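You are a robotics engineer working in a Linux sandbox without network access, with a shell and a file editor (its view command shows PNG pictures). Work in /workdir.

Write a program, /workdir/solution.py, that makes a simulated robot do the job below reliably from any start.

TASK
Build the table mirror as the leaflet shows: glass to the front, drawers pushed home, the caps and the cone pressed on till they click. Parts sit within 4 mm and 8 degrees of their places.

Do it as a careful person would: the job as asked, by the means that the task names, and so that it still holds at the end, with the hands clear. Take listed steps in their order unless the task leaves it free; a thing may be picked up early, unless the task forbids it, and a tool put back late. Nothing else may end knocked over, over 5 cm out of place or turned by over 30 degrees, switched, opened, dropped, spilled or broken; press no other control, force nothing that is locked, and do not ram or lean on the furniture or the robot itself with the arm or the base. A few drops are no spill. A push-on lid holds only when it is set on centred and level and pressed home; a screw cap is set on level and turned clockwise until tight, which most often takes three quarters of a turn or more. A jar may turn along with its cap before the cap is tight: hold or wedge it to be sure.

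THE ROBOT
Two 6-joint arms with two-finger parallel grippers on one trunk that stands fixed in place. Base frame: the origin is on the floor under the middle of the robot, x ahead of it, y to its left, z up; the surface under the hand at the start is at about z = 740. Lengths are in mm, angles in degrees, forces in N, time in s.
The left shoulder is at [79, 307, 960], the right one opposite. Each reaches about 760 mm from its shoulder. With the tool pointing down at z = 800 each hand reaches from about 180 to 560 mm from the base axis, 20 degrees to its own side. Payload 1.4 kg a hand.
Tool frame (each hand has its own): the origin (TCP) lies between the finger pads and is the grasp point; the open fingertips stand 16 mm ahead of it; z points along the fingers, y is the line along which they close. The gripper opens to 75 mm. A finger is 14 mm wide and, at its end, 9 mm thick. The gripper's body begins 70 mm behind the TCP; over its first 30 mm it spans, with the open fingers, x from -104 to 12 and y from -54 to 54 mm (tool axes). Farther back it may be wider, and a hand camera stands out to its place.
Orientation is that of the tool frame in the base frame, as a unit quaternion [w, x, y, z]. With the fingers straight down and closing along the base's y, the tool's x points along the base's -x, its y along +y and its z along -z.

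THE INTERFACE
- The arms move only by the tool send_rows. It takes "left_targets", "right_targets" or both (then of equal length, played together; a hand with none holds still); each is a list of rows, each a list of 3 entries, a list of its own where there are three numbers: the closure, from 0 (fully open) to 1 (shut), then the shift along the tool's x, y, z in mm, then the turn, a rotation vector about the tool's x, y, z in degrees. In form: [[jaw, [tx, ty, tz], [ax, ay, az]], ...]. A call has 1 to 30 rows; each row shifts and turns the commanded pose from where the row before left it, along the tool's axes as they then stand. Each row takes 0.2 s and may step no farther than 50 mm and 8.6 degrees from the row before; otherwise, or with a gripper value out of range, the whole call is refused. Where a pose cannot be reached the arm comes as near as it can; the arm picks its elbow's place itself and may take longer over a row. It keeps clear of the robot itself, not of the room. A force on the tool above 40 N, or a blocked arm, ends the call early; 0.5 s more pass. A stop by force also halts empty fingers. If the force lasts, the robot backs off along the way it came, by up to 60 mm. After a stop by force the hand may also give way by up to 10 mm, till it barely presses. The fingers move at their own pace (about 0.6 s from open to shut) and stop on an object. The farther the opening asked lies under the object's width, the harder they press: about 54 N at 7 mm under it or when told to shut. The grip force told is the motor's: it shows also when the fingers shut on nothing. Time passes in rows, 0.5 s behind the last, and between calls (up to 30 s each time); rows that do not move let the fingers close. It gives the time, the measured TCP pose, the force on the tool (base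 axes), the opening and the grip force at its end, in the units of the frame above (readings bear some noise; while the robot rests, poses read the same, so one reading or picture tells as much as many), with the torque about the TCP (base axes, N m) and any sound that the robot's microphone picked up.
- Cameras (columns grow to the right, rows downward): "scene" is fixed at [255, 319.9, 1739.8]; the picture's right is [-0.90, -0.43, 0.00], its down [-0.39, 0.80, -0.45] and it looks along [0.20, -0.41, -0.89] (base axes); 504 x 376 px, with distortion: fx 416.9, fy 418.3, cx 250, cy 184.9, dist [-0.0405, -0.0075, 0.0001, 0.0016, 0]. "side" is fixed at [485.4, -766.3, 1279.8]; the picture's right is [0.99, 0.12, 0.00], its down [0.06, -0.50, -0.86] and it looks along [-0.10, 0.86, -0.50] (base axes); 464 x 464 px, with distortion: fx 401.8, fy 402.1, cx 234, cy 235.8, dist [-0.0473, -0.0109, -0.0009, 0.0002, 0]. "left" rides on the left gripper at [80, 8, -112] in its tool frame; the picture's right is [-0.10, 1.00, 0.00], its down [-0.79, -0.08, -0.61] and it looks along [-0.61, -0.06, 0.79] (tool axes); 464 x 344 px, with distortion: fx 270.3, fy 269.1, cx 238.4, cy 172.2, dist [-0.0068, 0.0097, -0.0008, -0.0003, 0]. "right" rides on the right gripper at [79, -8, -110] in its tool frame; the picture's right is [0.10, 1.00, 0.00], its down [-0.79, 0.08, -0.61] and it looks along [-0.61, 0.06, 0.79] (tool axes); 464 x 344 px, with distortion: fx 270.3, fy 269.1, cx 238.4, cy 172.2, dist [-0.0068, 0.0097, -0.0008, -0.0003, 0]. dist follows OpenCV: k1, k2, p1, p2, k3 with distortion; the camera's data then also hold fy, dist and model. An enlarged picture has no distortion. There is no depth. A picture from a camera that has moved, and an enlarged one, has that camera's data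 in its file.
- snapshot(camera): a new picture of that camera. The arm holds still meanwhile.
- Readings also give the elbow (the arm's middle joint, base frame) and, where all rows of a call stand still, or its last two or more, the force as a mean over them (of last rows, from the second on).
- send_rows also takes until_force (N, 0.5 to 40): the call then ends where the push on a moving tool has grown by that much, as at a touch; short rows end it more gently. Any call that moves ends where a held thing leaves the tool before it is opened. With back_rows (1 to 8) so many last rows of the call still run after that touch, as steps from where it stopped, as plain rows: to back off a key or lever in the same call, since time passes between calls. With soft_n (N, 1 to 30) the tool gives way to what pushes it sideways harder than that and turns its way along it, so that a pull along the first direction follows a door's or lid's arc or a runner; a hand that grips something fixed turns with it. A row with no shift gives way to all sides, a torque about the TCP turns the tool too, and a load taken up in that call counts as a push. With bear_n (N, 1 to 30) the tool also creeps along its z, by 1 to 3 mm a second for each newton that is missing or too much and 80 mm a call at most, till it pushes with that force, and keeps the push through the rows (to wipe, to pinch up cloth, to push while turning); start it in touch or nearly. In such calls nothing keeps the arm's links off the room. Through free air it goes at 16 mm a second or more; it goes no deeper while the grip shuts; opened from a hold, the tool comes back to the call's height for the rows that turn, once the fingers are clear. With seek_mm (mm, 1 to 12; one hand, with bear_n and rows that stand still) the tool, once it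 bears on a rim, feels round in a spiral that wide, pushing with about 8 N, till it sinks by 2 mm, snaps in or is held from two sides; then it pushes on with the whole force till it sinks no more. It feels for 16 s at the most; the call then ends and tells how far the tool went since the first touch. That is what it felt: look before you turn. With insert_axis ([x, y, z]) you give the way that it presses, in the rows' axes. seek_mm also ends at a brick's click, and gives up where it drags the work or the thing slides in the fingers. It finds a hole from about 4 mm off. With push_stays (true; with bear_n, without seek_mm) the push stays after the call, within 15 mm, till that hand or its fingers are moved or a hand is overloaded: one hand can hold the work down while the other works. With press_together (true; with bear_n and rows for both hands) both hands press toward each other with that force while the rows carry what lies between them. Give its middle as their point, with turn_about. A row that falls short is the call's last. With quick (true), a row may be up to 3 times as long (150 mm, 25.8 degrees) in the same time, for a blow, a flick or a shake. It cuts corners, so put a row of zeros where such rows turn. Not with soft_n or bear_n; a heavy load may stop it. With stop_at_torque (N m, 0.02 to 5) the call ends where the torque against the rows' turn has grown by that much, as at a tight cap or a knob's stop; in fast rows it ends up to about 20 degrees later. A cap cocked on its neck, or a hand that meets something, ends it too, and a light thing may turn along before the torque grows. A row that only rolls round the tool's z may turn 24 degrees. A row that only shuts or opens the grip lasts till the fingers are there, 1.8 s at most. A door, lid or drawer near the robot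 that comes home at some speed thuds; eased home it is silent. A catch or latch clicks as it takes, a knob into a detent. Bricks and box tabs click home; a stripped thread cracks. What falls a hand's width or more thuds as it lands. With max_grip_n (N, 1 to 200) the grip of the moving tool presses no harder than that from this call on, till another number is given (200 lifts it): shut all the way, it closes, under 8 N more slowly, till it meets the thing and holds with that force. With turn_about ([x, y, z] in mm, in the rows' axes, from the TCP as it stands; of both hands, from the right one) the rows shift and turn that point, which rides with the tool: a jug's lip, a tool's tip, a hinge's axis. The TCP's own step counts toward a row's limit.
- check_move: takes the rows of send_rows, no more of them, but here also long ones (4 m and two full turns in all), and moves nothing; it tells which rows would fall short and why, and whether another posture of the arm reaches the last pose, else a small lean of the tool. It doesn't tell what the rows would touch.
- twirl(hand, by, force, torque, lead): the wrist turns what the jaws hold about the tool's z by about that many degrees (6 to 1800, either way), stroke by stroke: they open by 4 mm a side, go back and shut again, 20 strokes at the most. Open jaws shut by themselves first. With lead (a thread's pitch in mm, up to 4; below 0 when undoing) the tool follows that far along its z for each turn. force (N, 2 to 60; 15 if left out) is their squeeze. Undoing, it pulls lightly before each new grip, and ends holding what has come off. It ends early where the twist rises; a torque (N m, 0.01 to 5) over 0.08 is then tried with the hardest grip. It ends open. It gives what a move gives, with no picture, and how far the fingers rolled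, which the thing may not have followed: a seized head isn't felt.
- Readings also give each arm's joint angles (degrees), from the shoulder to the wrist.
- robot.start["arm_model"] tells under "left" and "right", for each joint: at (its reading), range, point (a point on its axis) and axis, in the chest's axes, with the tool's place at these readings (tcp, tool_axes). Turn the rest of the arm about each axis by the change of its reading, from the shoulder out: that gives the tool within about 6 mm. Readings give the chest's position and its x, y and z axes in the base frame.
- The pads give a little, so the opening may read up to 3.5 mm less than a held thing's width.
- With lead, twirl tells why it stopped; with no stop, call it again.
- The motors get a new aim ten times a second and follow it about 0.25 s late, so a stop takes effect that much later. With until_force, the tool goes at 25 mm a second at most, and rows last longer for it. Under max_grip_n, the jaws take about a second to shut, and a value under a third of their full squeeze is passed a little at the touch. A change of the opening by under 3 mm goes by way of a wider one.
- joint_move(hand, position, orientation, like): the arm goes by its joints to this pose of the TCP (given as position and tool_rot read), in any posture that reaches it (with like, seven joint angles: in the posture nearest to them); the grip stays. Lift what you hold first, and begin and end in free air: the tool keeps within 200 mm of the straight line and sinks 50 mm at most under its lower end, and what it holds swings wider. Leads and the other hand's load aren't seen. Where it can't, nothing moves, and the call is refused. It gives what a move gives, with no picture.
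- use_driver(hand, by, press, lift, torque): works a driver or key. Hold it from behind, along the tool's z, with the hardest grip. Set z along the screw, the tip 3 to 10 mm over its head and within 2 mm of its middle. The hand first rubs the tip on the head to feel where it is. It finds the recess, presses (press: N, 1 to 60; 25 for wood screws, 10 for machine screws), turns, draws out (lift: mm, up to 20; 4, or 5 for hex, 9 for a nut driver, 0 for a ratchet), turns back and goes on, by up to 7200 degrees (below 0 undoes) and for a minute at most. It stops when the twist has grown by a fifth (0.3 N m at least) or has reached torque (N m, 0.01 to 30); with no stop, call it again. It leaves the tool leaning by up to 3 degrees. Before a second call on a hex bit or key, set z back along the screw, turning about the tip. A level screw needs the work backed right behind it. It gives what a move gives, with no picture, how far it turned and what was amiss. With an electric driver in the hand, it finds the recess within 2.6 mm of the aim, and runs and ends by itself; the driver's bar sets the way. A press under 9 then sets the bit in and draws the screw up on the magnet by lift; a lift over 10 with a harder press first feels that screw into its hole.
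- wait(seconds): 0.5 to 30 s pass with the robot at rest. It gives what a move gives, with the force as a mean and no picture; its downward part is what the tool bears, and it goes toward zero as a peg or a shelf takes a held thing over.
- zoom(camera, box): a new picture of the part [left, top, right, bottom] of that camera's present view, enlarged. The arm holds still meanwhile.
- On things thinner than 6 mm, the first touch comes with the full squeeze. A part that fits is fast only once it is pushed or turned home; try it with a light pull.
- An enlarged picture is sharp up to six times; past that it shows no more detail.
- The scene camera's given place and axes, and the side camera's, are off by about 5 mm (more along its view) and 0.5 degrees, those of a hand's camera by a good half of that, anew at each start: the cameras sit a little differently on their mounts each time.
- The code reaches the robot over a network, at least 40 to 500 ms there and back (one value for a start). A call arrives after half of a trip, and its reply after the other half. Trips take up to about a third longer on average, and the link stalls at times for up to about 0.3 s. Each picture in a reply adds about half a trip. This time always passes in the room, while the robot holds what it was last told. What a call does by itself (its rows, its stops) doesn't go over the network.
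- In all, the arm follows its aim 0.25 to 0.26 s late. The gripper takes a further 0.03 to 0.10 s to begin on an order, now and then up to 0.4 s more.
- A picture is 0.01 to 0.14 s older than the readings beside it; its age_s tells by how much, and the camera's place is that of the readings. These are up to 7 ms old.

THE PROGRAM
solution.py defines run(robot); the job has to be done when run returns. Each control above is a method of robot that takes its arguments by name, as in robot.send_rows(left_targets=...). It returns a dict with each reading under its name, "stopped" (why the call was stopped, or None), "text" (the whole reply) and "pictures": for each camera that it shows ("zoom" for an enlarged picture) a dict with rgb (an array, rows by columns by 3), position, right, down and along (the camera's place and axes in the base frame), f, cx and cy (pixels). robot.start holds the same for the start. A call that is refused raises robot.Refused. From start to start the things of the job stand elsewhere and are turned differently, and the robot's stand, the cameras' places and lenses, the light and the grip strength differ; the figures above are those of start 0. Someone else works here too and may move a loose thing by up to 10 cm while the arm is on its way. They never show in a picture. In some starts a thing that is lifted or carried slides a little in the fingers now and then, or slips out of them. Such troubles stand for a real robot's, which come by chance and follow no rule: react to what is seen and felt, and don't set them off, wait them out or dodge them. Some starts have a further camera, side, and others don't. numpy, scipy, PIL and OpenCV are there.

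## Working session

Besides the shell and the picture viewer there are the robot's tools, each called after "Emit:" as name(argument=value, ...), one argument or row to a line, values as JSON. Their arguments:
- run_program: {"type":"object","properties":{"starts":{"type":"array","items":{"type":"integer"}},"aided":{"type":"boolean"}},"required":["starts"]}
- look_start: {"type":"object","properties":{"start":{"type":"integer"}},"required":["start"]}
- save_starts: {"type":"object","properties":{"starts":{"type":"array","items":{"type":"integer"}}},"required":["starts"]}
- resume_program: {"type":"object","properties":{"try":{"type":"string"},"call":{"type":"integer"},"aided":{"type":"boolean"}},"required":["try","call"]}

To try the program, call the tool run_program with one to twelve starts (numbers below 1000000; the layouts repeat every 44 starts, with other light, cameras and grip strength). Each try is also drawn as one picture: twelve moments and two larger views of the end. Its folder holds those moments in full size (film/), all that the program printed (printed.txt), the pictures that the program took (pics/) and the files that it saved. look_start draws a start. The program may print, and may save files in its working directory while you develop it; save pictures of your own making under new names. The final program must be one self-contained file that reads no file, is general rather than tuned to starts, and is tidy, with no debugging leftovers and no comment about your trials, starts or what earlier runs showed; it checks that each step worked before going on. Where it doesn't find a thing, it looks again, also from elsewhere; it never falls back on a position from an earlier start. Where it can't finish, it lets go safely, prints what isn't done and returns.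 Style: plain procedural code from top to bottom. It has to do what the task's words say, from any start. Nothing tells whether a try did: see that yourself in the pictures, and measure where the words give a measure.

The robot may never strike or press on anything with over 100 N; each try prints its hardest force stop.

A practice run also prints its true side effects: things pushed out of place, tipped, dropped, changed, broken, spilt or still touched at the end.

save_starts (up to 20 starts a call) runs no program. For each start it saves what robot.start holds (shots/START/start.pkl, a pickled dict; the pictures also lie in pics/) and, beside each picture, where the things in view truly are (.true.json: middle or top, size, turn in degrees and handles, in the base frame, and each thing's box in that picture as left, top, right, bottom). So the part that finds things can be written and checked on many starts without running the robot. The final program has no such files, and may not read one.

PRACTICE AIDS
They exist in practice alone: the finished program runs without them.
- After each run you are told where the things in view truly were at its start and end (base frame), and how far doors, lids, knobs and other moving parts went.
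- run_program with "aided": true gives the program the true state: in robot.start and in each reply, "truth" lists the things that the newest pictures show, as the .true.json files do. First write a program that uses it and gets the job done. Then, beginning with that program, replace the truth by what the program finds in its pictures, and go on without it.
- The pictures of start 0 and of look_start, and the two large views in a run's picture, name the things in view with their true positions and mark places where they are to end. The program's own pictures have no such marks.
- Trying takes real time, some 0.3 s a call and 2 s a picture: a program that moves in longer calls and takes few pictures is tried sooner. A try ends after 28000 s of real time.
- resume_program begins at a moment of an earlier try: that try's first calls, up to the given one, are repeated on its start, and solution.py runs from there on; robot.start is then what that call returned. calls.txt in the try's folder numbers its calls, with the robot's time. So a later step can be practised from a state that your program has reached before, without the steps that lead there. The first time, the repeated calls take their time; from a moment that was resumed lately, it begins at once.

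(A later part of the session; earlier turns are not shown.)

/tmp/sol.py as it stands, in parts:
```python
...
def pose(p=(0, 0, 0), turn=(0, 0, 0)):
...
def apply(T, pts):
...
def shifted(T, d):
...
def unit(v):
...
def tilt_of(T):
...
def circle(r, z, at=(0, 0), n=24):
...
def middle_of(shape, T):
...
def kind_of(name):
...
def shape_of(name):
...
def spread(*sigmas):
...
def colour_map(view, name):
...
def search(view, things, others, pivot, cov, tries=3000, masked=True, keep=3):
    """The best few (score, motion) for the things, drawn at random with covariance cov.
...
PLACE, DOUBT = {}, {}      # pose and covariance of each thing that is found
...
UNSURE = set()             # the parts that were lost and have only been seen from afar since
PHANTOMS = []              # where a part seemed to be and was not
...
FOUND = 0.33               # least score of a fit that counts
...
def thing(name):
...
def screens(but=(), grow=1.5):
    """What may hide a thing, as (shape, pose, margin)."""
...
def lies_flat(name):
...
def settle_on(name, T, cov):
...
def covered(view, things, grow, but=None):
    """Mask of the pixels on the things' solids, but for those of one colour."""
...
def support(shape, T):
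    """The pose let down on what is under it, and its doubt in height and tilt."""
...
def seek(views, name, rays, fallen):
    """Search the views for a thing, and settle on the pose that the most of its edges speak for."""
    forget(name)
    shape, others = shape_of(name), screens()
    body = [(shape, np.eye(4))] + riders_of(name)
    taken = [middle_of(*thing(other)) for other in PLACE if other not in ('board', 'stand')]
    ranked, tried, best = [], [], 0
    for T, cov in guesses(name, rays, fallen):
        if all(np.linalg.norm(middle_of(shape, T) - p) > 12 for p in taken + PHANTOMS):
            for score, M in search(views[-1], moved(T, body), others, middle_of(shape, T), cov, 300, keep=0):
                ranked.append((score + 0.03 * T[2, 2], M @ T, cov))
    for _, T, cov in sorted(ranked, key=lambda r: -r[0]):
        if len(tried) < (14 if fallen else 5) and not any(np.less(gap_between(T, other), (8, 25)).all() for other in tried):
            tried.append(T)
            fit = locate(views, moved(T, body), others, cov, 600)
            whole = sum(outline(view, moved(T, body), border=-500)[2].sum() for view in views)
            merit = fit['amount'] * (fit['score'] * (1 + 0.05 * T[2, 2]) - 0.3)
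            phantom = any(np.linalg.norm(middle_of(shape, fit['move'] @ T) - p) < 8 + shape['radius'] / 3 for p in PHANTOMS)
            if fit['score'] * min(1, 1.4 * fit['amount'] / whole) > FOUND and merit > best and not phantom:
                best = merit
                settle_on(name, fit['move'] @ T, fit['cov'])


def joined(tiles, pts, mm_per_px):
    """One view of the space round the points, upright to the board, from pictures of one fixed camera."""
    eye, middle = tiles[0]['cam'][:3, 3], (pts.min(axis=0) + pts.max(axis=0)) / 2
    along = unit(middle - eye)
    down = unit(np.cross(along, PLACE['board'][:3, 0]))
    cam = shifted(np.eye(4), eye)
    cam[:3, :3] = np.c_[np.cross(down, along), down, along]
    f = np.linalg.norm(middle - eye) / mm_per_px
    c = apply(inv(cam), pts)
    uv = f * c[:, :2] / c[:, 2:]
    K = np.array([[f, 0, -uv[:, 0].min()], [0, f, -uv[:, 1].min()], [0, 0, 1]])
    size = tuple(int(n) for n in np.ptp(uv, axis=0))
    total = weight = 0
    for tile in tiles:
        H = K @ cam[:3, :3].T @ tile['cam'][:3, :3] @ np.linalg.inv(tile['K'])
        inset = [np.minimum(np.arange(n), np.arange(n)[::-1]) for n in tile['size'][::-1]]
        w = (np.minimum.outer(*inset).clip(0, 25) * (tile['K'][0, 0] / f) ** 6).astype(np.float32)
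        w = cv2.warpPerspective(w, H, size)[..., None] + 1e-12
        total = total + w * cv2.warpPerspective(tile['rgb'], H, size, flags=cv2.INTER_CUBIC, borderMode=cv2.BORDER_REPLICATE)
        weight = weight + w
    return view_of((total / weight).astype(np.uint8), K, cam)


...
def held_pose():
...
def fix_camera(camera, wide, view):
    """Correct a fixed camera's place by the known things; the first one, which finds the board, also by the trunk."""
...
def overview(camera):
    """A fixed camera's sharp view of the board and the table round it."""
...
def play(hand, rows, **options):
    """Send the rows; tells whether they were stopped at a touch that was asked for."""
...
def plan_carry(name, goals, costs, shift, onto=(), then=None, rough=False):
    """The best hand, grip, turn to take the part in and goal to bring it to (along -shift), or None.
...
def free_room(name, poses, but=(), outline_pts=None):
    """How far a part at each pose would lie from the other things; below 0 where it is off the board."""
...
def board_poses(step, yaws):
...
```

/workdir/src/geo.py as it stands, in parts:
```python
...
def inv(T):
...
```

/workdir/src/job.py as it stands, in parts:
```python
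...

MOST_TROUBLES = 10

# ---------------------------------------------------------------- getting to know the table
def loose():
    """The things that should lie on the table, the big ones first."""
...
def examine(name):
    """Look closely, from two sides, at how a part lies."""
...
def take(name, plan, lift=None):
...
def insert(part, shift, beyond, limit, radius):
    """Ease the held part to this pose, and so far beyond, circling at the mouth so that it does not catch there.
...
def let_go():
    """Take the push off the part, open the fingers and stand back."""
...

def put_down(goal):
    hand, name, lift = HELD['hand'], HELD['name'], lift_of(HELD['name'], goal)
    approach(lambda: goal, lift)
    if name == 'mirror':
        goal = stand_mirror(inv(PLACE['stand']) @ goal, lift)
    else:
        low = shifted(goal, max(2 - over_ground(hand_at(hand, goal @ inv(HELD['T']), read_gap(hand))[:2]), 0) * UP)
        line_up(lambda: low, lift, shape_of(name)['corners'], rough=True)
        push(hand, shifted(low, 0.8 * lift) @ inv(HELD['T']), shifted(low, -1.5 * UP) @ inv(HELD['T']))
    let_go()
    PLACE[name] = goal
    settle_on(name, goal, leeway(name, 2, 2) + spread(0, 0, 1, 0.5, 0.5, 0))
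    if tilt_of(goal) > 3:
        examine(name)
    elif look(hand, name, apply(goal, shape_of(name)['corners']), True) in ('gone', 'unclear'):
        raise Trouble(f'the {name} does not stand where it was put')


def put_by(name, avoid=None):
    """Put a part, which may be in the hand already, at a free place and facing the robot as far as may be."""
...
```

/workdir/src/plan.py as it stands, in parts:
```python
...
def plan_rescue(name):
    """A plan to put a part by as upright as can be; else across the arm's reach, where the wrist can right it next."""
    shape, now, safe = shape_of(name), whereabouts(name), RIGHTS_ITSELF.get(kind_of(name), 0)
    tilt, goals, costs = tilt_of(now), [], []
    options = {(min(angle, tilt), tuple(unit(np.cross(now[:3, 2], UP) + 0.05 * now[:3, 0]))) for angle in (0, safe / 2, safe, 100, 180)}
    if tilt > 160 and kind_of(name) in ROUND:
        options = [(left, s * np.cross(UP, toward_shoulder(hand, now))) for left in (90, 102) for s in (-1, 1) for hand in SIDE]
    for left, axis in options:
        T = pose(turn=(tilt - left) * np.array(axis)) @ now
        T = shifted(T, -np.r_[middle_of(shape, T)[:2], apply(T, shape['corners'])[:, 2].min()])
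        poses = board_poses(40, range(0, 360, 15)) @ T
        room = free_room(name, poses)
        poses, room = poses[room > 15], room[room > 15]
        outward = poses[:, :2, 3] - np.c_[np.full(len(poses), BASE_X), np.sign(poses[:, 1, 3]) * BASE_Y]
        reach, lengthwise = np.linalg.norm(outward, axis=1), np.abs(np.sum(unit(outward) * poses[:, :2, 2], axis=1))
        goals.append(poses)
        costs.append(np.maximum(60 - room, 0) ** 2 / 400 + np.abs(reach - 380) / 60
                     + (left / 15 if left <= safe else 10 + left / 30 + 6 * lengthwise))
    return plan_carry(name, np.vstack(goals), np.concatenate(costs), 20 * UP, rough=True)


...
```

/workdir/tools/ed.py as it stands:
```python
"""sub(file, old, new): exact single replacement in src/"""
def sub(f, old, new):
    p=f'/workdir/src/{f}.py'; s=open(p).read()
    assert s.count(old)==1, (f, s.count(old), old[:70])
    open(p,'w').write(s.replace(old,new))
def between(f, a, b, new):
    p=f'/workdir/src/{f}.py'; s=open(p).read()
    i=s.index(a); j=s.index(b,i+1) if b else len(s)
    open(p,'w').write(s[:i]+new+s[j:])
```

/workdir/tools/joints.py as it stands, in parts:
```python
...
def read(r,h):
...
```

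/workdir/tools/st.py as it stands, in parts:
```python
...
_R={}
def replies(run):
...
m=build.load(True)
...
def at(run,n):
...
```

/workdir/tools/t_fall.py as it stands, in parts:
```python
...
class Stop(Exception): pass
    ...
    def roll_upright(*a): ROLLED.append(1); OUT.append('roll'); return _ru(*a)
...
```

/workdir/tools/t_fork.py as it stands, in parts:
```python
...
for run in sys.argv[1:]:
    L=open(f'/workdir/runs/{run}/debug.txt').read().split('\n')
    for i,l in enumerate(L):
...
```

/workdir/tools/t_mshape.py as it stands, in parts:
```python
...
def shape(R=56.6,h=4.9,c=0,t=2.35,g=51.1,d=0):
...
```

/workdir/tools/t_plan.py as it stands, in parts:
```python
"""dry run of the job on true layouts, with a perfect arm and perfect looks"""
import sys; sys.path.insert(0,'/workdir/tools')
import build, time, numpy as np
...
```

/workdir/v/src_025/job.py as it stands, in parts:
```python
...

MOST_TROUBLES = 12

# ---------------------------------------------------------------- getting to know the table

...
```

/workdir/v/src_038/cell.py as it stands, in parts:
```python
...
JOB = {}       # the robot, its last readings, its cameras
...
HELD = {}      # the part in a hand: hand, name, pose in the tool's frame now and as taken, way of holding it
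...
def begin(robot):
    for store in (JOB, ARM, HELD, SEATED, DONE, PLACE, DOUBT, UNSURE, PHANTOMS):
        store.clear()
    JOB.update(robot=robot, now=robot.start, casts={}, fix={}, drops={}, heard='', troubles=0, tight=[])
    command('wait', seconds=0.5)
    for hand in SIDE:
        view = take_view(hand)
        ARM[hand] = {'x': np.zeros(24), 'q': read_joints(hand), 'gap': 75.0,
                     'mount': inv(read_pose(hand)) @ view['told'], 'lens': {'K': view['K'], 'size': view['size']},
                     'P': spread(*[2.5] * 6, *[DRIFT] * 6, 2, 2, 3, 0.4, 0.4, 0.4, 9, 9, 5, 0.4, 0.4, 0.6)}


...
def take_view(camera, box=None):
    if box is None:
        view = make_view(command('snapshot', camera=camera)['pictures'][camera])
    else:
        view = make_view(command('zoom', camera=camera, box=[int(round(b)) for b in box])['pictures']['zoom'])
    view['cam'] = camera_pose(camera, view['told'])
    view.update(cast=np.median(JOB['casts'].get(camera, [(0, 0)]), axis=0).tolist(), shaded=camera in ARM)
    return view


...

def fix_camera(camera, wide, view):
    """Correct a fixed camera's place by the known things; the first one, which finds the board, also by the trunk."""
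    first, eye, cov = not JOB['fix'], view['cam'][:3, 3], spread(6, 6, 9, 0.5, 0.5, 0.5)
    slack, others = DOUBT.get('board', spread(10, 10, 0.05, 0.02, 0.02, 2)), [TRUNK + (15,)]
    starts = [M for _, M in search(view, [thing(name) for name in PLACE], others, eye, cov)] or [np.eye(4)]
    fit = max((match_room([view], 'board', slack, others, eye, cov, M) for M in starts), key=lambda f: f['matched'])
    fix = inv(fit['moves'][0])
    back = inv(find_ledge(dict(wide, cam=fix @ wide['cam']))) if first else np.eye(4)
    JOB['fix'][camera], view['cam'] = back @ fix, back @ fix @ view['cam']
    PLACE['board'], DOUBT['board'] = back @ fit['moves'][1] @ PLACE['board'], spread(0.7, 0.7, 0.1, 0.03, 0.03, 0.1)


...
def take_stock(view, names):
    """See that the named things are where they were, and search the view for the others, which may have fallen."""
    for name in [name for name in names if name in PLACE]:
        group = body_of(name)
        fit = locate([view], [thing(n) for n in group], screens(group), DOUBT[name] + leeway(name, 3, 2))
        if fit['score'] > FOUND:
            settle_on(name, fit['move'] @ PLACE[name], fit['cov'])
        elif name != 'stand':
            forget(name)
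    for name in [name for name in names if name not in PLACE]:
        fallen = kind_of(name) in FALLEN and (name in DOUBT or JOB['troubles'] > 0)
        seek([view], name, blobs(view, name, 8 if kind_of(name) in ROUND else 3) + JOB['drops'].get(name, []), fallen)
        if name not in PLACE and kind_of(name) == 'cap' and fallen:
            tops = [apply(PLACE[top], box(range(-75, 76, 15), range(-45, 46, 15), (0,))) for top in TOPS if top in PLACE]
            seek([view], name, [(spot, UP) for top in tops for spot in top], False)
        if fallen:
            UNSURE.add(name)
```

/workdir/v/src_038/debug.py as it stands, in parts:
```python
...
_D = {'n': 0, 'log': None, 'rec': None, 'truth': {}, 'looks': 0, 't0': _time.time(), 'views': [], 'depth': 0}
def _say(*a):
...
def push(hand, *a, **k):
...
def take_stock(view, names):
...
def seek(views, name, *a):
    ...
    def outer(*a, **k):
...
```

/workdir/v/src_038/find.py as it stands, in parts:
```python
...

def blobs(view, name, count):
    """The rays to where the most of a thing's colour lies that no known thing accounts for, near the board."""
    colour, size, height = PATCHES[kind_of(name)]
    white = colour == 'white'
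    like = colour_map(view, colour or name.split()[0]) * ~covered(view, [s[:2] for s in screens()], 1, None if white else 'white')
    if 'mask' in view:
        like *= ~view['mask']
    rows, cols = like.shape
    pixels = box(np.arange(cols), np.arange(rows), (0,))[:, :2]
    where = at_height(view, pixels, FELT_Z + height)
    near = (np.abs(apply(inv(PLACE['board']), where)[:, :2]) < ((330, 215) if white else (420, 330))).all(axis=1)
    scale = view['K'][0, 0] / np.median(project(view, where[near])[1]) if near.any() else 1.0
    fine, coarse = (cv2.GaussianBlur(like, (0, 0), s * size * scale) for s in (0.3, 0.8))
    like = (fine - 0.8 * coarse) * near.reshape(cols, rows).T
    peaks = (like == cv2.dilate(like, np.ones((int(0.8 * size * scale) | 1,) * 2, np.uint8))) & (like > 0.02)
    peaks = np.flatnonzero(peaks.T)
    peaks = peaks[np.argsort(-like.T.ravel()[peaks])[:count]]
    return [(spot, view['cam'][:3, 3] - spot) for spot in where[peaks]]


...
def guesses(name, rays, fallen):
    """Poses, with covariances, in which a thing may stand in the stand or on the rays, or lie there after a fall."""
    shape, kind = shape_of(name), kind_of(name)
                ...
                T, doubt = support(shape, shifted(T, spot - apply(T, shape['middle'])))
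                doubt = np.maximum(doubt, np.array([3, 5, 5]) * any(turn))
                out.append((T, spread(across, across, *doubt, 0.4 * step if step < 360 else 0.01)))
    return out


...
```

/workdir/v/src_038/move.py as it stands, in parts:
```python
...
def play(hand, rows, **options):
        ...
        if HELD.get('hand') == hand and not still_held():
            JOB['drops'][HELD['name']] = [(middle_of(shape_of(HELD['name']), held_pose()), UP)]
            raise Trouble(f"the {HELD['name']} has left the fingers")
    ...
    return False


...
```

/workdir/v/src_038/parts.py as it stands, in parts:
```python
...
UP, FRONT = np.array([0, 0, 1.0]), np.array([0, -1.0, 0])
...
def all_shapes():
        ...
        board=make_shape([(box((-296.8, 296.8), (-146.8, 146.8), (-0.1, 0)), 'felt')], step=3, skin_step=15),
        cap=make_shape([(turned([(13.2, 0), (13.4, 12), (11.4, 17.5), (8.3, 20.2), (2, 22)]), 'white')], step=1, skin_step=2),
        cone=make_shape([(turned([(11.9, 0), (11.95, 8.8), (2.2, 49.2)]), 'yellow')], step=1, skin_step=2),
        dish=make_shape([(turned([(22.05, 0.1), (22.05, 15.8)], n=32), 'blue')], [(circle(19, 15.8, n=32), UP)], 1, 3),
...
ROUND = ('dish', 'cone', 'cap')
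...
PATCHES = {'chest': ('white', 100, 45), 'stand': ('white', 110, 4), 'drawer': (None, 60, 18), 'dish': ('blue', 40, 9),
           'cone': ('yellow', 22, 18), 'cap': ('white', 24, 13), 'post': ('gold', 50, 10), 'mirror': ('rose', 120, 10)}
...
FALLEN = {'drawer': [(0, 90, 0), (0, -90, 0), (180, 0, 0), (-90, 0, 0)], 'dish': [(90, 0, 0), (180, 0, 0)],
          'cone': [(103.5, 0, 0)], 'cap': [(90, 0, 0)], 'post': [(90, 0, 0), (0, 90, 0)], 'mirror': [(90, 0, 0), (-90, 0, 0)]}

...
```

```bash
cd /workdir && cat > /tmp/e.py <<'E'
import sys; sys.path.insert(0,'/workdir/tools')
from ed import *
sub('parts',"(8.3, 20.2), (2, 22)]), 'white')], step=1, skin_step=2),","(8.3, 20.2), (2, 22)]), 'white')],\n                       [(circle(10.6, 0), -UP)], 1, 2),")
sub('parts',"'cap': [(90, 0, 0)], 'post': [(90, 0, 0), (0, 90, 0)], 'mirror'","'cap': [(90, 0, 0), (146, 0, 0)], 'post': [(90, 0, 0), (0, 90, 0)],\n          'mirror'")
sub('find','''def blobs(view, name, count):
    """The rays to where the most of a thing's colour lies that no known thing accounts for, near the board."""
    colour, size, height = PATCHES[kind_of(name)]
    white = colour == 'white'
    like = colour_map(view, colour or name.split()[0]) * ~covered(view, [s[:2] for s in screens()], 1, None if white else 'white')
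    if 'mask' in view:
''','''def changes(view, old):
    """How surely each pixel of a fixed camera's view differs from an earlier one."""
    H = view['K'] @ view['cam'][:3, :3].T @ old['cam'][:3, :3] @ np.linalg.inv(old['K'])
    before = cv2.warpPerspective(old['rgb'], H, view['rgb'].shape[1::-1], borderMode=cv2.BORDER_REPLICATE)
    now, before = (np.log(cv2.GaussianBlur(rgb.astype(np.float32), (0, 0), 1.5) + 25) for rgb in (view['rgb'], before))
    return np.clip(np.abs(now - before).max(axis=2) / 0.12 - 0.5, 0, 1)


def blobs(view, name, count, fall=None, within=np.inf):
    """The rays to where the most of a thing's colour lies that no known thing accounts for, near the board.

    After a fall, they lie within reach of its place; and what is new in the view counts too, since glare changes colours.
    """
    colour, size, height = PATCHES[kind_of(name)]
    white, like = colour == 'white', colour_map(view, colour or name.split()[0])
    if fall is not None and 'changes' in view:
        like = view['changes'] * (like + 0.4 * (1 - colour_map(view, 'felt')))
    like *= ~covered(view, [s[:2] for s in screens()], 1, None if white else 'white')
    if 'mask' in view:
''')
sub('find',"""    scale = view['K'][0, 0] / np.median(""","""    if fall is not None:
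        near &= np.linalg.norm(where[:, :2] - fall[:2], axis=1) < within
    scale = view['K'][0, 0] / np.median(""")
sub('cell',"""        seek([view], name, blobs(view, name, 8 if kind_of(name) in ROUND else 3) + JOB['drops'].get(name, []), fallen)
""","""        fall = JOB['drops'].get(name)
        rays = blobs(view, name, 8 if kind_of(name) in ROUND else 3 + 2 * fallen, fall, 160 + 50 * JOB['troubles'])
        seek([view], name, rays + [(fall, UP)] * (fall is not None), fallen)
""")
sub('move',"JOB['drops'][HELD['name']] = [(middle_of(shape_of(HELD['name']), held_pose()), UP)]","JOB['drops'][HELD['name']] = middle_of(shape_of(HELD['name']), held_pose())")
sub('cell',"""        fix_camera(camera, wide, view)
    return view
""","""        fix_camera(camera, wide, view)
    return dict(view, changes=changes(view, JOB['first'].setdefault(camera, view)))
""")
sub('cell',"casts={}, fix={}, drops={},","casts={}, fix={}, first={}, drops={},")
sub('job','''def put_down(goal):
''','''def roll_upright(part):
    """Hold a cap that lies on its dome so lightly that it turns between the pads, and draw it along till its mouth is down."""
    hand, T = HELD['hand'], part @ inv(HELD['T'])
    way = unit(np.cross(T[:3, 1], UP))
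    way *= -np.sign(way @ part[:3, 2]) * (tilt_of(part) / 4 + 5)
    play(hand, [[1.0, [0, 0, 0], [0, 0, 0]]], max_grip_n=ROLL_GRIP)
    push(hand, shifted(T, -ROLL_PRESS * UP), shifted(T, way - ROLL_PRESS * UP))
    return shifted(part, way)


def put_down(goal):
''')
sub('job',"""-1.5 * UP) @ inv(HELD['T']))
    let_go()
""","""-1.5 * UP) @ inv(HELD['T']))
        if kind_of(name) == 'cap' and tilt_of(goal) > 45:
            goal = roll_upright(goal)
    let_go()
""")
sub('job',"MOST_TROUBLES = 10\n","MOST_TROUBLES = 12\nROLL_GRIP, ROLL_PRESS = 2.5, 6\n")
sub('plan',"""                     + (left / 15 if left <= safe else 10 + left / 30 + 6 * lengthwise))""",
"""                     + (left / 15 if left <= safe else 10 + left / 30 + 6 * lengthwise * (kind_of(name) != 'cap')))""")
sub('plan',"""    if tilt > 160 and kind_of(name) in ROUND:""","""    if tilt > 160 and kind_of(name) == 'dish':""")
E
python3 /tmp/e.py; grep -n "drops\|_blobs\|blobs" src/debug.py src/*.py | cut -c1-140; grep -n "def restore" -A22 src/debug.py; grep -n "def save\|states.pkl" -B3 -A6 src/debug.py | head -50
```

```text
src/debug.py:204:    JOB.update(robot=robot, now=robot.start, heard='', troubles=0); JOB.setdefault('drops', {}); JOB.setdefault('tight', []
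src/cell.py:72:    JOB.update(robot=robot, now=robot.start, casts={}, fix={}, first={}, drops={}, heard='', troubles=0, tight=[])
src/cell.py:351:        fall = JOB['drops'].get(name)
src/cell.py:352:        rays = blobs(view, name, 8 if kind_of(name) in ROUND else 3 + 2 * fallen, fall, 160 + 50 * JOB['troubles'])
src/debug.py:204:    JOB.update(robot=robot, now=robot.start, heard='', troubles=0); JOB.setdefault('drops', {}); JOB.setdefault('tight', []
src/find.py:162:def blobs(view, name, count, fall=None, within=np.inf):
src/move.py:115:            JOB['drops'][HELD['name']] = middle_of(shape_of(HELD['name']), held_pose())
194:def restore(robot, run_dir, n):
195-    """state of an earlier try after its call n"""
196-    with open(f'/workdir/runs/{run_dir}/states.pkl', 'rb') as f:
197-        while True:
198-            st = _pk.load(f)
199-            if st[0] == n:
200-                break
201-    for store, saved in zip((JOB, ARM, HELD, SEATED, PLACE, DOUBT, DONE, UNSURE), st[1:]):
202-        store.clear()
203-        store.update(saved)
204-    JOB.update(robot=robot, now=robot.start, heard='', troubles=0); JOB.setdefault('drops', {}); JOB.setdefault('tight', []); JOB.setdefault('casts', {})
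205-    _D['n'] = n
206-    cv2.setNumThreads(1)
207-    if 'left_position' not in robot.start:
208-        command('wait', seconds=0.5)
209-
210-
211-_run = run
212-def run(robot):
213-    try:
214-        if _os.path.exists('/workdir/hook.py'):
215-            exec(open('/workdir/hook.py').read(), globals())
216-        _run(robot)
38-_command = command
39-def command(control, **kw):
40-    if not _os.environ.get('REPLAY'):
41:        with open('states.pkl', 'ab') as f:
42-            _pk.dump((_D['n'], {k: v for k, v in JOB.items() if k not in ('robot', 'now', 'views', 'screens')}, ARM, HELD, SEATED, PLACE, DOUBT, DONE, UNSURE), f)
43-    _D['n'] += 1
44-    r = _command(control, **kw)
45-    if _D['rec'] is None:
46-        _D['rec'] = open('replies.pkl', 'wb') if not _os.environ.get('REPLAY') else False
47-        if _D['rec']:
--
193-
194-def restore(robot, run_dir, n):
195-    """state of an earlier try after its call n"""
196:    with open(f'/workdir/runs/{run_dir}/states.pkl', 'rb') as f:
197-        while True:
198-            st = _pk.load(f)
199-            if st[0] == n:
200-                break
201-    for store, saved in zip((JOB, ARM, HELD, SEATED, PLACE, DOUBT, DONE, UNSURE), st[1:]):
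202-        store.clear()
```

```bash
cd /workdir && sed -i "s/('robot', 'now', 'views', 'screens')/('robot', 'now', 'views', 'screens', 'first')/; s/JOB.setdefault('casts', {})$/JOB.setdefault('casts', {}); JOB.setdefault('first', {})/" src/debug.py && cat > tools/t_lost.py <<'E'
"""search for fallen parts again in the recorded surveys: t_lost.py RUN..."""
import sys,re; sys.path.insert(0,'/workdir/tools')
from st import *
import st
for run in sys.argv[1:]:
    R=replies(run); said=[]
    m._say=lambda *a:said.append(' '.join(map(str,a)))
    snaps=[i for i,r in enumerate(R) if r[0]=='snapshot' and r[1].get('camera')=='scene']
    at(run,snaps[0]-1); m.overview('scene'); first=m.JOB['first']
    for n,name in re.findall(r'\[(\d+)\] TROUBLE the (.*) has left the fingers',open(f'/workdir/runs/{run}/debug.txt').read()):
        k=next(i for i in snaps if i>int(n))
        at(run,k-1); m.JOB['first']=first; m.JOB['troubles']=1
        m.JOB['drops']={a:(b[0][0] if isinstance(b,list) else b) for a,b in m.JOB['drops'].items()}
        said.clear(); v=m.overview('scene'); m.take_stock(v,m.loose())
        cv2.imwrite(f'/tmp/w/ch_{run}_{n}.png',np.hstack([v['rgb'][...,::-1],np.repeat((v['changes']*255).astype(np.uint8)[...,None],3,2)]))
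        for s in said:
            if 'SEEK '+name in s:
                sc=sorted(map(float,re.findall(r'(\d\.\d\d)\(',s)))[::-1]
                print(run,n,name,sc[:1],s.split(') ')[-1][:0],s[s.find(' at '):][:150] if ' at ' in s else 'NONE')
    st._R.clear()
E
OMP_NUM_THREADS=1 timeout 280 python3 tools/t_lost.py 038_start133 038_start139 038_start136 038_start132 038_start135 038_start138 2>&1 | tail -20 & OMP_NUM_THREADS=1 timeout 280 python3 tools/t_lost.py 038_start137 037_start95 037_start93 036_start102 035_start28 035_start29 2>&1 | tail; wait
```

```text
038_start137 43 dish [0.8]   at [458.8 195.3 755.8] up [ 0. -0.  1.] t0 true [([461.0, 191.0, 756.0], 0)]
037_start95 335 post 1 [0.86]   at [ 463.1 -211.9  773.1] up [-1.   0.2  0.2] t78 true []
037_start93 44 dish [0.81]   at [310.7  90.9 755.8] up [ 0. -0.  1.] t0 true []
036_start102 178 pink drawer [0.78]   at [549.7 180.3 765. ] up [-0.  0.  1.] t0 true []
035_start28 323 post 1 [0.65]   at [ 370.3 -233.   805.4] up [0.1 0.  1. ] t5 true []
035_start29 119 pink drawer [0.69]   at [327.8  61.1 764.9] up [-0. -0.  1.] t0 true []
035_start29 331 cone [0.68]   at [ 349.7 -159.1  772.6] up [ 0. -0.  1.] t0 true []
038_start133 204 purple drawer [0.62]   at [330.9 244.8 764.8] up [ 0. -0.  1.] t1 true [([333.0, 246.0, 765.0], 0)]
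038_start133 412 post 2 [0.46]   at [588.7  98.8 745.5] up [-0.4 -0.9 -0.1] t98 true [([589.0, 99.0, 747.0], 90), ([377.0, -167.0, 805.0], 0)]
038_start139 274 dish [0.81]   at [478.6 193.2 755.8] up [-0.  0.  1.] t0 true [([473.0, 196.0, 756.0], 0)]
038_start139 360 post 2 [0.74]  NONE
038_start139 450 post 1 [0.78]   at [493.8 -80.2 754.6] up [-0.8 -0.6  0. ] t89 true [([423.0, -75.0, 759.0], 90), ([476.0, -80.0, 767.0], 77)]
038_start136 188 cone [0.76]   at [ 360.6 -162.2  772.2] up [ 0. -0.  1.] t0 true [([361.0, -159.0, 773.0], 0)]
038_start136 388 cap 2 [0.83]   at [339.8 -74.6 763.7] up [ 0.4  0.3 -0.9] t150 true [([340.0, -71.0, 760.0], 146), ([336.0, -139.0, 759.0], 0)]
038_start136 428 cap 2 [0.83]   at [338.5 -42.2 762.8] up [ 0.3  0.4 -0.8] t146 true [([339.0, -39.0, 760.0], 146), ([336.0, -139.0, 759.0], 0)]
038_start132 295 post 1 [0.56]   at [ 590.3 -132.4  750.2] up [0.9 0.4 0.2] t81 true [([485.0, -232.0, 805.0], 0), ([595.0, -136.0, 755.0], 90)]
038_start132 322 post 2 [0.35]   at [ 490.7 -258.6  809. ] up [-0.   0.1  1. ] t3 true [([509.0, -269.0, 759.0], 90), ([595.0, -136.0, 755.0], 90)]
038_start135 362 post 2 [0.62]   at [ 375.  -267.6  804.6] up [ 0. -0.  1.] t1 true [([381.0, -178.0, 805.0], 0), ([378.0, -259.0, 805.0], 0)]
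038_start138 242 cone [0.55]   at [458.1 -56.  824. ] up [-0.  0.  1.] t1 true [([458.0, -53.0, 825.0], 0)]
038_start138 326 post 1 [0.64]   at [449.3 -62.  853.7] up [ 0. -0.  1.] t1 true [([452.0, -59.0, 853.0], 0), ([428.0, -206.0, 805.0], 0)]
```

```bash
cd /workdir && python3 tools/mont.py v/a.png 1 1.1 /tmp/w/ch_038_start139_360.png /tmp/w/ch_038_start132_322.png
```

```text
(no output)
```

View /workdir/v/a.png

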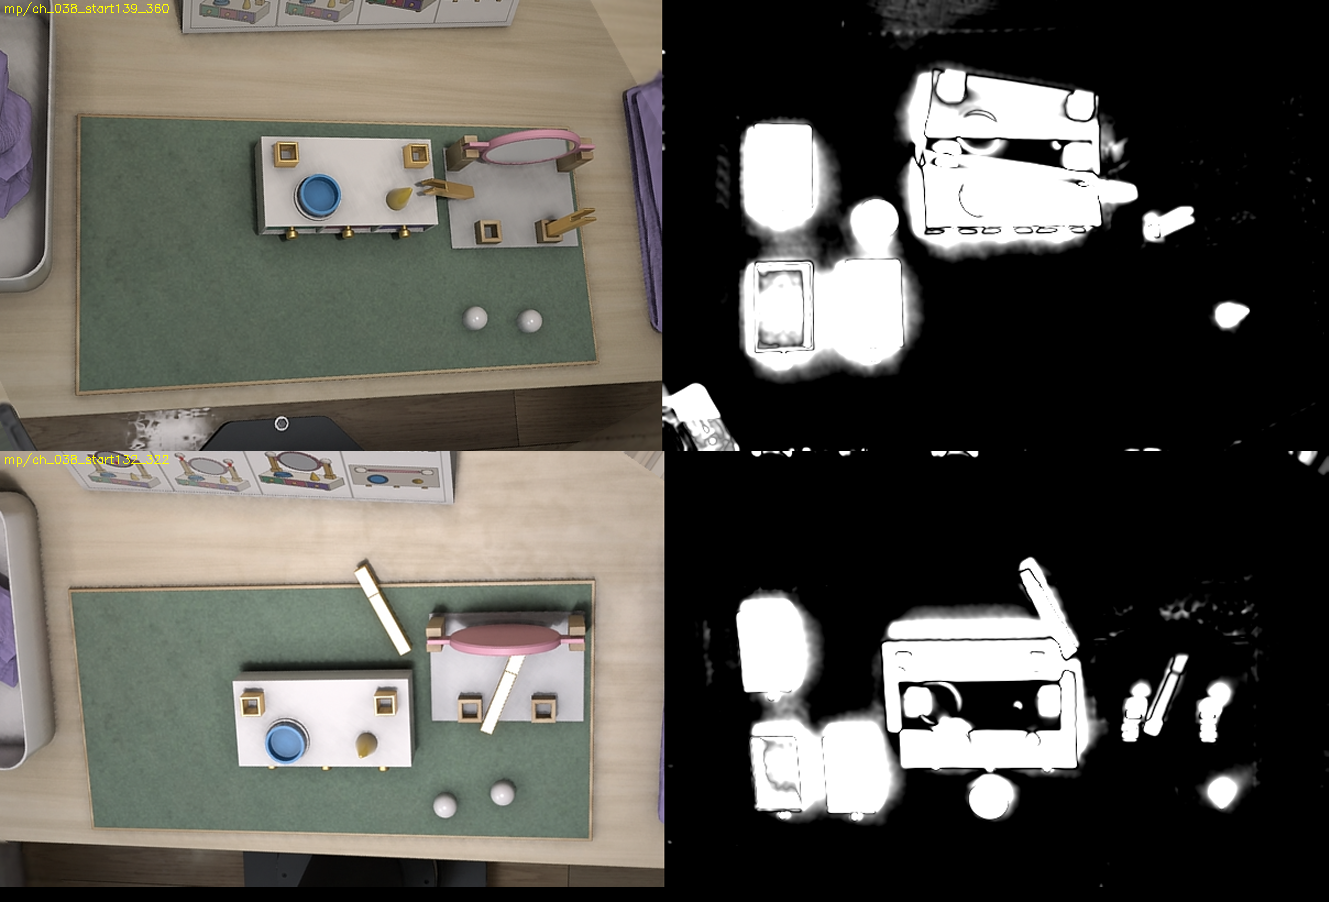

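```bash
cd /workdir && cat > /tmp/e.py <<'E'
import sys; sys.path.insert(0,'/workdir/tools')
from ed import *
sub('parts',"""'post': [(90, 0, 0), (0, 90, 0)],
          'mirror'""","""'mirror'""")
sub('parts',"""'mirror': [(90, 0, 0), (-90, 0, 0)]}""","""'mirror': [(90, 0, 0), (-90, 0, 0)],
          'post': [(90, 0, 0), (0, 90, 0), (70, 0, 0), (50, 0, 0), (30, 0, 0)]}""")
sub('find',"""        like = view['changes'] * (like + 0.4 * (1 - colour_map(view, 'felt')))
""","""        strange = (1 - colour_map(view, 'felt')) * ~covered(view, [s[:2] for s in screens(['stand'])], 5)
        like = view['changes'] * (like + 0.6 * strange)
""")
E
python3 /tmp/e.py; OMP_NUM_THREADS=1 timeout 280 python3 tools/t_lost.py 038_start133 038_start139  038_start135 2>&1 | grep post & OMP_NUM_THREADS=1 timeout 280 python3 tools/t_lost.py 038_start132 038_start138 037_start95  035_start28  2>&1 | grep post; wait
```

```text
038_start132 295 post 1 [0.56]   at [ 590.3 -132.4  750.2] up [0.9 0.4 0.2] t81 true [([485.0, -232.0, 805.0], 0), ([595.0, -136.0, 755.0], 90)]
038_start132 322 post 2 [0.42]   at [ 619.5 -125.6  775.1] up [0.6 0.1 0.8] t35 true [([509.0, -269.0, 759.0], 90), ([595.0, -136.0, 755.0], 90)]
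038_start138 326 post 1 [0.64]   at [449.3 -62.  853.7] up [ 0. -0.  1.] t1 true [([452.0, -59.0, 853.0], 0), ([428.0, -206.0, 805.0], 0)]
037_start95 335 post 1 [0.77]   at [ 471.8 -205.6  806.1] up [0.5 0.1 0.8] t33 true []
035_start28 323 post 1 [0.65]   at [ 370.3 -233.   805.4] up [0.1 0.  1. ] t5 true []
038_start133 412 post 2 [0.43]   at [588.   96.8 744. ] up [0.4 0.9 0. ] t88 true [([589.0, 99.0, 747.0], 90), ([377.0, -167.0, 805.0], 0)]
038_start139 360 post 2 [0.72]   at [474.6 -67.2 792. ] up [-0.1  0.8  0.6] t50 true [([472.0, -65.0, 792.0], 49), ([429.0, -203.0, 805.0], 0)]
038_start139 450 post 1 [0.76]   at [493.8 -80.2 754.6] up [-0.8 -0.6  0. ] t89 true [([423.0, -75.0, 759.0], 90), ([476.0, -80.0, 767.0], 77)]
038_start135 362 post 2 [0.62]   at [ 375.  -267.6  804.6] up [ 0. -0.  1.] t1 true [([381.0, -178.0, 805.0], 0), ([378.0, -259.0, 805.0], 0)]
```

```bash
cd /workdir && cat > tools/t_exam.py <<'E'
"""replay the close looks at fallen parts: t_exam.py KIND RUN..."""
import sys,re; sys.path.insert(0,'/workdir/tools')
from st import *
import st
for run in sys.argv[2:]:
    said=[]; m._say=lambda *a:said.append(' '.join(map(str,a)))
    log=open(f'/workdir/runs/{run}/debug.txt').read()
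    for x in re.finditer(r'\[(\d+)\] EXAMINE ('+sys.argv[1]+r' ?\d?) t=',log):
        n,name=int(x[1]),x[2]; old=re.search(r'SEEK .*',log[x.end():])[0]
        if ' at ' not in old: continue
        at(run,n); said.clear()
        try: m.examine(name)
        except Exception as e: print(run,n,'EXC',repr(e)[:60])
        for s in said:
            if 'SEEK '+name in s:
                sc=sorted(map(float,re.findall(r'(\d\.\d\d)\(',s)))[::-1]
                print(run[4:],n,sc[:1],s[s.find(' at ')+4:s.find(' true')] if ' at ' in s else 'NONE','| was',old[old.find(' at ')+4:][:125])
    st._R.clear()
E
OMP_NUM_THREADS=1 timeout 400 python3 tools/t_exam.py post 038_start133 038_start139  038_start135 2>&1 & OMP_NUM_THREADS=1 timeout 400 python3 tools/t_exam.py post 038_start132 038_start138 037_start95  035_start28 032_start88 032_start89 032_start94 2>&1 ; wait
cat > /tmp/a.py <<'E'
import sys; sys.path.insert(0,'/workdir/tools')
from st import *
run='038_start132'; R=replies(run); m._say=lambda *a:None
snaps=[i for i,r in enumerate(R) if r[0]=='snapshot' and r[1].get('camera')=='scene']
at(run,snaps[0]-1); m.overview('scene'); first=m.JOB['first']
k=next(i for i in snaps if i>322); at(run,k-1); m.JOB['first']=first
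v=m.overview('scene'); fall=m.JOB['drops']['post 2'][0][0]; print(fall,list(m.PLACE))
print([r[0].round() for r in m.blobs(v,'post 2',8,fall,210)])
E
python3 /tmp/a.py
```

```text
start133 556 [0.82] [587.4  97.2 746. ] up [0.4 0.9 0. ] t89 | was [587.4  97.2 746. ] up [0.4 0.9 0. ] t89 true [([589.0, 99.0, 747.0], 90), ([377.0, -167.0, 805.0], 0)]
start139 434 [0.77] [475.4 -68.7 792.4] up [-0.1  0.7  0.7] t48 | was [481.8 -59.5 759.7] up [-0.  -1.  -0.1] t93 true [([472.0, -65.0, 792.0], 49), ([429.0, -203.0, 805.0], 0)]
start139 457 [0.81] [427.  -79.4 759.1] up [-0.8  0.7 -0. ] t91 | was [427.  -79.4 759.1] up [-0.8  0.7 -0. ] t91 true [([423.0, -75.0, 759.0], 90), ([476.0, -80.0, 767.0], 77)]
start139 463 [0.6] [472.6 -93.1 766.4] up [0.5 0.8 0.2] t76 | was [482.8 -85.2 763.8] up [-0.8 -0.6  0.2] t80 true [([423.0, -75.0, 759.0], 90), ([476.0, -80.0, 767.0], 77)]
start139 517 [0.57] [457.3  28.6 769.9] up [ 0.5 -0.8  0.3] t71 | was [469.3  27.7 749.7] up [-0.6  0.8 -0.2] t99 true [([454.0, 31.0, 767.0], 103), ([502.0, -7.0, 755.0], 90)]
start139 540 [0.65] [506.4 -11.5 756. ] up [-0.8  0.6  0. ] t90 | was [506.4 -11.5 756. ] up [-0.8  0.6  0. ] t90 true [([454.0, 31.0, 767.0], 103), ([502.0, -7.0, 755.0], 90)]
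start135 370 [0.47] [ 375.3 -269.2  800.5] up [ 0.1 -0.   1. ] t4 | was [ 375.3 -269.2  800.5] up [ 0.1 -0.   1. ] t4 true [([381.0, -178.0, 805.0], 0), ([378.0, -259.0, 805.0], 0)]
start132 305 [0.87] [ 592.  -134.3  755.5] up [0.9 0.5 0. ] t90 | was [ 592.  -134.3  755.5] up [0.9 0.5 0. ] t90 true [([485.0, -232.0, 805.0], 0), ([595.0, -136.0, 755.0], 90)]
start132 354 [0.83] [388.5  85.7 755.1] up [0.7 0.7 0. ] t90 | was [388.5  85.7 755.1] up [0.7 0.7 0. ] t90 true [([509.0, -269.0, 759.0], 90), ([391.0, 83.0, 755.0], 90)]
start132 425 [0.83] [389.6 126.9 755.3] up [0.6 0.8 0. ] t90 | was [389.7 126.8 755.1] up [ 0.6  0.8 -0. ] t90 true [([392.0, 124.0, 755.0], 90), ([500.0, 3.0, 853.0], 0)]
start138 336 [0.77] [453.4 -61.8 852.9] up [-0.  0.  1.] t0 | was [453.4 -61.8 852.9] up [-0.  0.  1.] t0 true [([452.0, -59.0, 853.0], 0), ([428.0, -206.0, 805.0], 0)]
start95 343 [0.58] [ 470.8 -209.3  793.9] up [0.8 0.  0.6] t56 | was [ 470.3 -216.2  782.4] up [-1.   0.2 -0.2] t103 true []
start95 361 [0.8] [ 467.6 -206.2  796.4] up [0.8 0.  0.5] t58 | was [ 468.7 -214.9  781.5] up [ 1.  -0.2  0.3] t75 true []
start95 394 [0.83] [338.5 150.  756.1] up [-0.6 -0.8  0. ] t89 | was [338.5 150.  756.1] up [-0.6 -0.8  0. ] t89 true []
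start28 333 [0.59] [ 382.1 -235.8  803. ] up [-0.  0.  1.] t2 | was [ 382.1 -235.8  803. ] up [-0.  0.  1.] t2 true []
start88 297 [0.79] [ 501.9 -155.6  801.4] up [-0. -0.  1.] t0 | was [ 501.9 -155.6  801.4] up [-0. -0.  1.] t0 true [([500.0, -154.0, 801.0], 0), ([486.0, -312.0, 805.0], 0)]
[ 479.2 -232.9  921.1] ['board', 'stand', 'mirror', 'cap 1', 'cap 2', 'chest', 'post 1', 'purple drawer', 'green drawer', 'pink drawer', 'cone', 'dish']
[array([ 484., -257.,  758.]), array([ 504., -327.,  758.]), array([ 592., -275.,  758.])]
```

```bash
cd /workdir && cat > /tmp/e.py <<'E'
import sys; sys.path.insert(0,'/workdir/tools')
from ed import *
sub('find',"""                doubt = np.maximum(doubt, np.array([3, 5, 5]) * any(turn))
                out.append((T, spread(across, across, *doubt, 0.4 * step if step < 360 else 0.01)))
""","""                doubt, lengthwise = np.maximum(doubt, np.array([3, 5, 5]) * any(turn)), np.r_[0.3 * shape['half'][2] * T[:2, 2], 0, 0, 0, 0]
                out.append((T, spread(across, across, *doubt, 0.4 * step if step < 360 else 0.01) + np.outer(lengthwise, lengthwise)))
""")
E
python3 /tmp/e.py; grep -n "'half'\|half=" src/shape.py; OMP_NUM_THREADS=1 timeout 280 python3 tools/t_lost.py 038_start133 038_start139  038_start136 2>&1 | grep "post\|cap" & OMP_NUM_THREADS=1 timeout 280 python3 tools/t_lost.py 038_start132 038_start138 037_start95  2>&1 | grep post; wait
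cat > hook.py <<'E'
import os as _o
_start = int(_o.getcwd().split('start')[-1])
ROLL_GRIP, ROLL_PRESS = {140: (2.5, 6), 141: (1.5, 6), 142: (4, 8), 143: (2.5, 4)}[_start]
def next_step():
    for name in ('cap 1', 'cap 2', 'cap 1'):
        if name in UNSURE: examine(name)
        if not lies_flat(name):
            T = pose(turn=(0, 75, 0)); T = shifted(T, (0, 0, -apply(T, shape_of(name)['corners'])[:, 2].min()))
            poses = board_poses(40, range(0, 360, 30)) @ T
            room = free_room(name, poses); poses, room = poses[room > 25], room[room > 25]
            plan = plan_carry(name, poses, np.maximum(60 - room, 0) / 10 + np.random.default_rng(_D['n']).random(len(poses)) * 4, 20 * UP, rough=True)
            global roll_upright
            keep = roll_upright; roll_upright = lambda g: g
            try:
                take(name, plan); put_down(plan['goal'])
            finally:
                roll_upright = keep
        for k in range(2):
            _say('TILT', name, round(tilt_of(PLACE[name])))
            if lies_flat(name):
                put_by(name)
        _say('TILT END', name, round(tilt_of(PLACE[name])))
    return False
E
python3 tools/build.py debug
```

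```text
87:    shape['half'] = np.ptp(shape['corners'], axis=0) / 2
132:    local = local[(np.abs(local - shape['middle']) < shape['half'] + far).all(axis=1)]
038_start132 295 post 1 [0.56]   at [ 601.1 -140.   796.2] up [0.9 0.4 0.3] t75 true [([485.0, -232.0, 805.0], 0), ([595.0, -136.0, 755.0], 90)]
038_start132 322 post 2 [0.57]   at [ 596.5 -137.8  775.1] up [0.9 0.4 0.2] t78 true [([509.0, -269.0, 759.0], 90), ([595.0, -136.0, 755.0], 90)]
038_start138 326 post 1 [0.64]   at [449.3 -62.  853.7] up [ 0. -0.  1.] t1 true [([452.0, -59.0, 853.0], 0), ([428.0, -206.0, 805.0], 0)]
037_start95 335 post 1 [0.83]   at [ 461.9 -212.2  772.6] up [-1.   0.2  0.3] t75 true []
038_start133 412 post 2 [0.43]   at [589.7  98.3 747.8] up [-0.4 -0.9  0.1] t85 true [([589.0, 99.0, 747.0], 90), ([377.0, -167.0, 805.0], 0)]
038_start139 360 post 2 [0.65]   at [475.4 -67.8 792.2] up [-0.1  0.8  0.7] t49 true [([472.0, -65.0, 792.0], 49), ([429.0, -203.0, 805.0], 0)]
038_start139 450 post 1 [0.85]   at [486.5 -89.7 750.4] up [-0.8 -0.6  0. ] t89 true [([423.0, -75.0, 759.0], 90), ([476.0, -80.0, 767.0], 77)]
038_start136 388 cap 2 [0.83]   at [339.8 -74.6 763.7] up [ 0.4  0.3 -0.9] t150 true [([340.0, -71.0, 760.0], 146), ([336.0, -139.0, 759.0], 0)]
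038_start136 428 cap 2 [0.83]   at [338.5 -42.2 762.8] up [ 0.3  0.4 -0.8] t146 true [([339.0, -39.0, 760.0], 146), ([336.0, -139.0, 759.0], 0)]
```

```bash
cd /workdir && cat > /tmp/e.py <<'E'
import sys; sys.path.insert(0,'/workdir/tools')
from ed import *
between('find',"            phantom = any(np.linalg.norm(middle_of(shape, fit['move']","def joined(",'''            at = fit['move'] @ T
            phantom = any(np.linalg.norm(middle_of(shape, at) - p) < 8 + shape['radius'] / 3 for p in PHANTOMS + twin)
            afloat = tilt_of(at) > 20 and abs((at - support(shape, at)[0])[2, 3]) > 14
            if fit['score'] * min(1, 1.4 * fit['amount'] / whole) > FOUND and merit > best and not phantom and not afloat:
                best = merit
                settle_on(name, at, fit['cov'])


''')
sub('find',"""    ranked, tried, best = [], [], 0
""","""    twin = [middle_of(*thing(other)) for other in PLACE if shape_of(other) is shape and not lies_flat(other) is None]
    ranked, tried, best = [], [], 0
""".replace(" and not lies_flat(other) is None",""))
E
python3 /tmp/e.py; OMP_NUM_THREADS=1 timeout 280 python3 tools/t_lost.py 038_start133 038_start139  2>&1 | grep "post\|cap" & OMP_NUM_THREADS=1 timeout 280 python3 tools/t_lost.py 038_start132  037_start95  2>&1 | grep post; wait; python3 tools/build.py debug
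```

```text
038_start132 295 post 1 [0.56]   at [ 590.2 -133.   752.3] up [0.9 0.5 0. ] t87 true [([485.0, -232.0, 805.0], 0), ([595.0, -136.0, 755.0], 90)]
038_start132 322 post 2 [0.57]   at [ 623.5 -128.3  793.5] up [0.6 0.1 0.8] t34 true [([509.0, -269.0, 759.0], 90), ([595.0, -136.0, 755.0], 90)]
037_start95 335 post 1 [0.83]   at [ 461.9 -212.2  772.6] up [-1.   0.2  0.3] t75 true []
038_start133 412 post 2 [0.43]   at [589.7  98.3 747.8] up [-0.4 -0.9  0.1] t85 true [([589.0, 99.0, 747.0], 90), ([377.0, -167.0, 805.0], 0)]
038_start139 360 post 2 [0.65]   at [475.4 -67.8 792.2] up [-0.1  0.8  0.7] t49 true [([472.0, -65.0, 792.0], 49), ([429.0, -203.0, 805.0], 0)]
038_start139 450 post 1 [0.85]   at [486.5 -89.7 750.4] up [-0.8 -0.6  0. ] t89 true [([423.0, -75.0, 759.0], 90), ([476.0, -80.0, 767.0], 77)]
```

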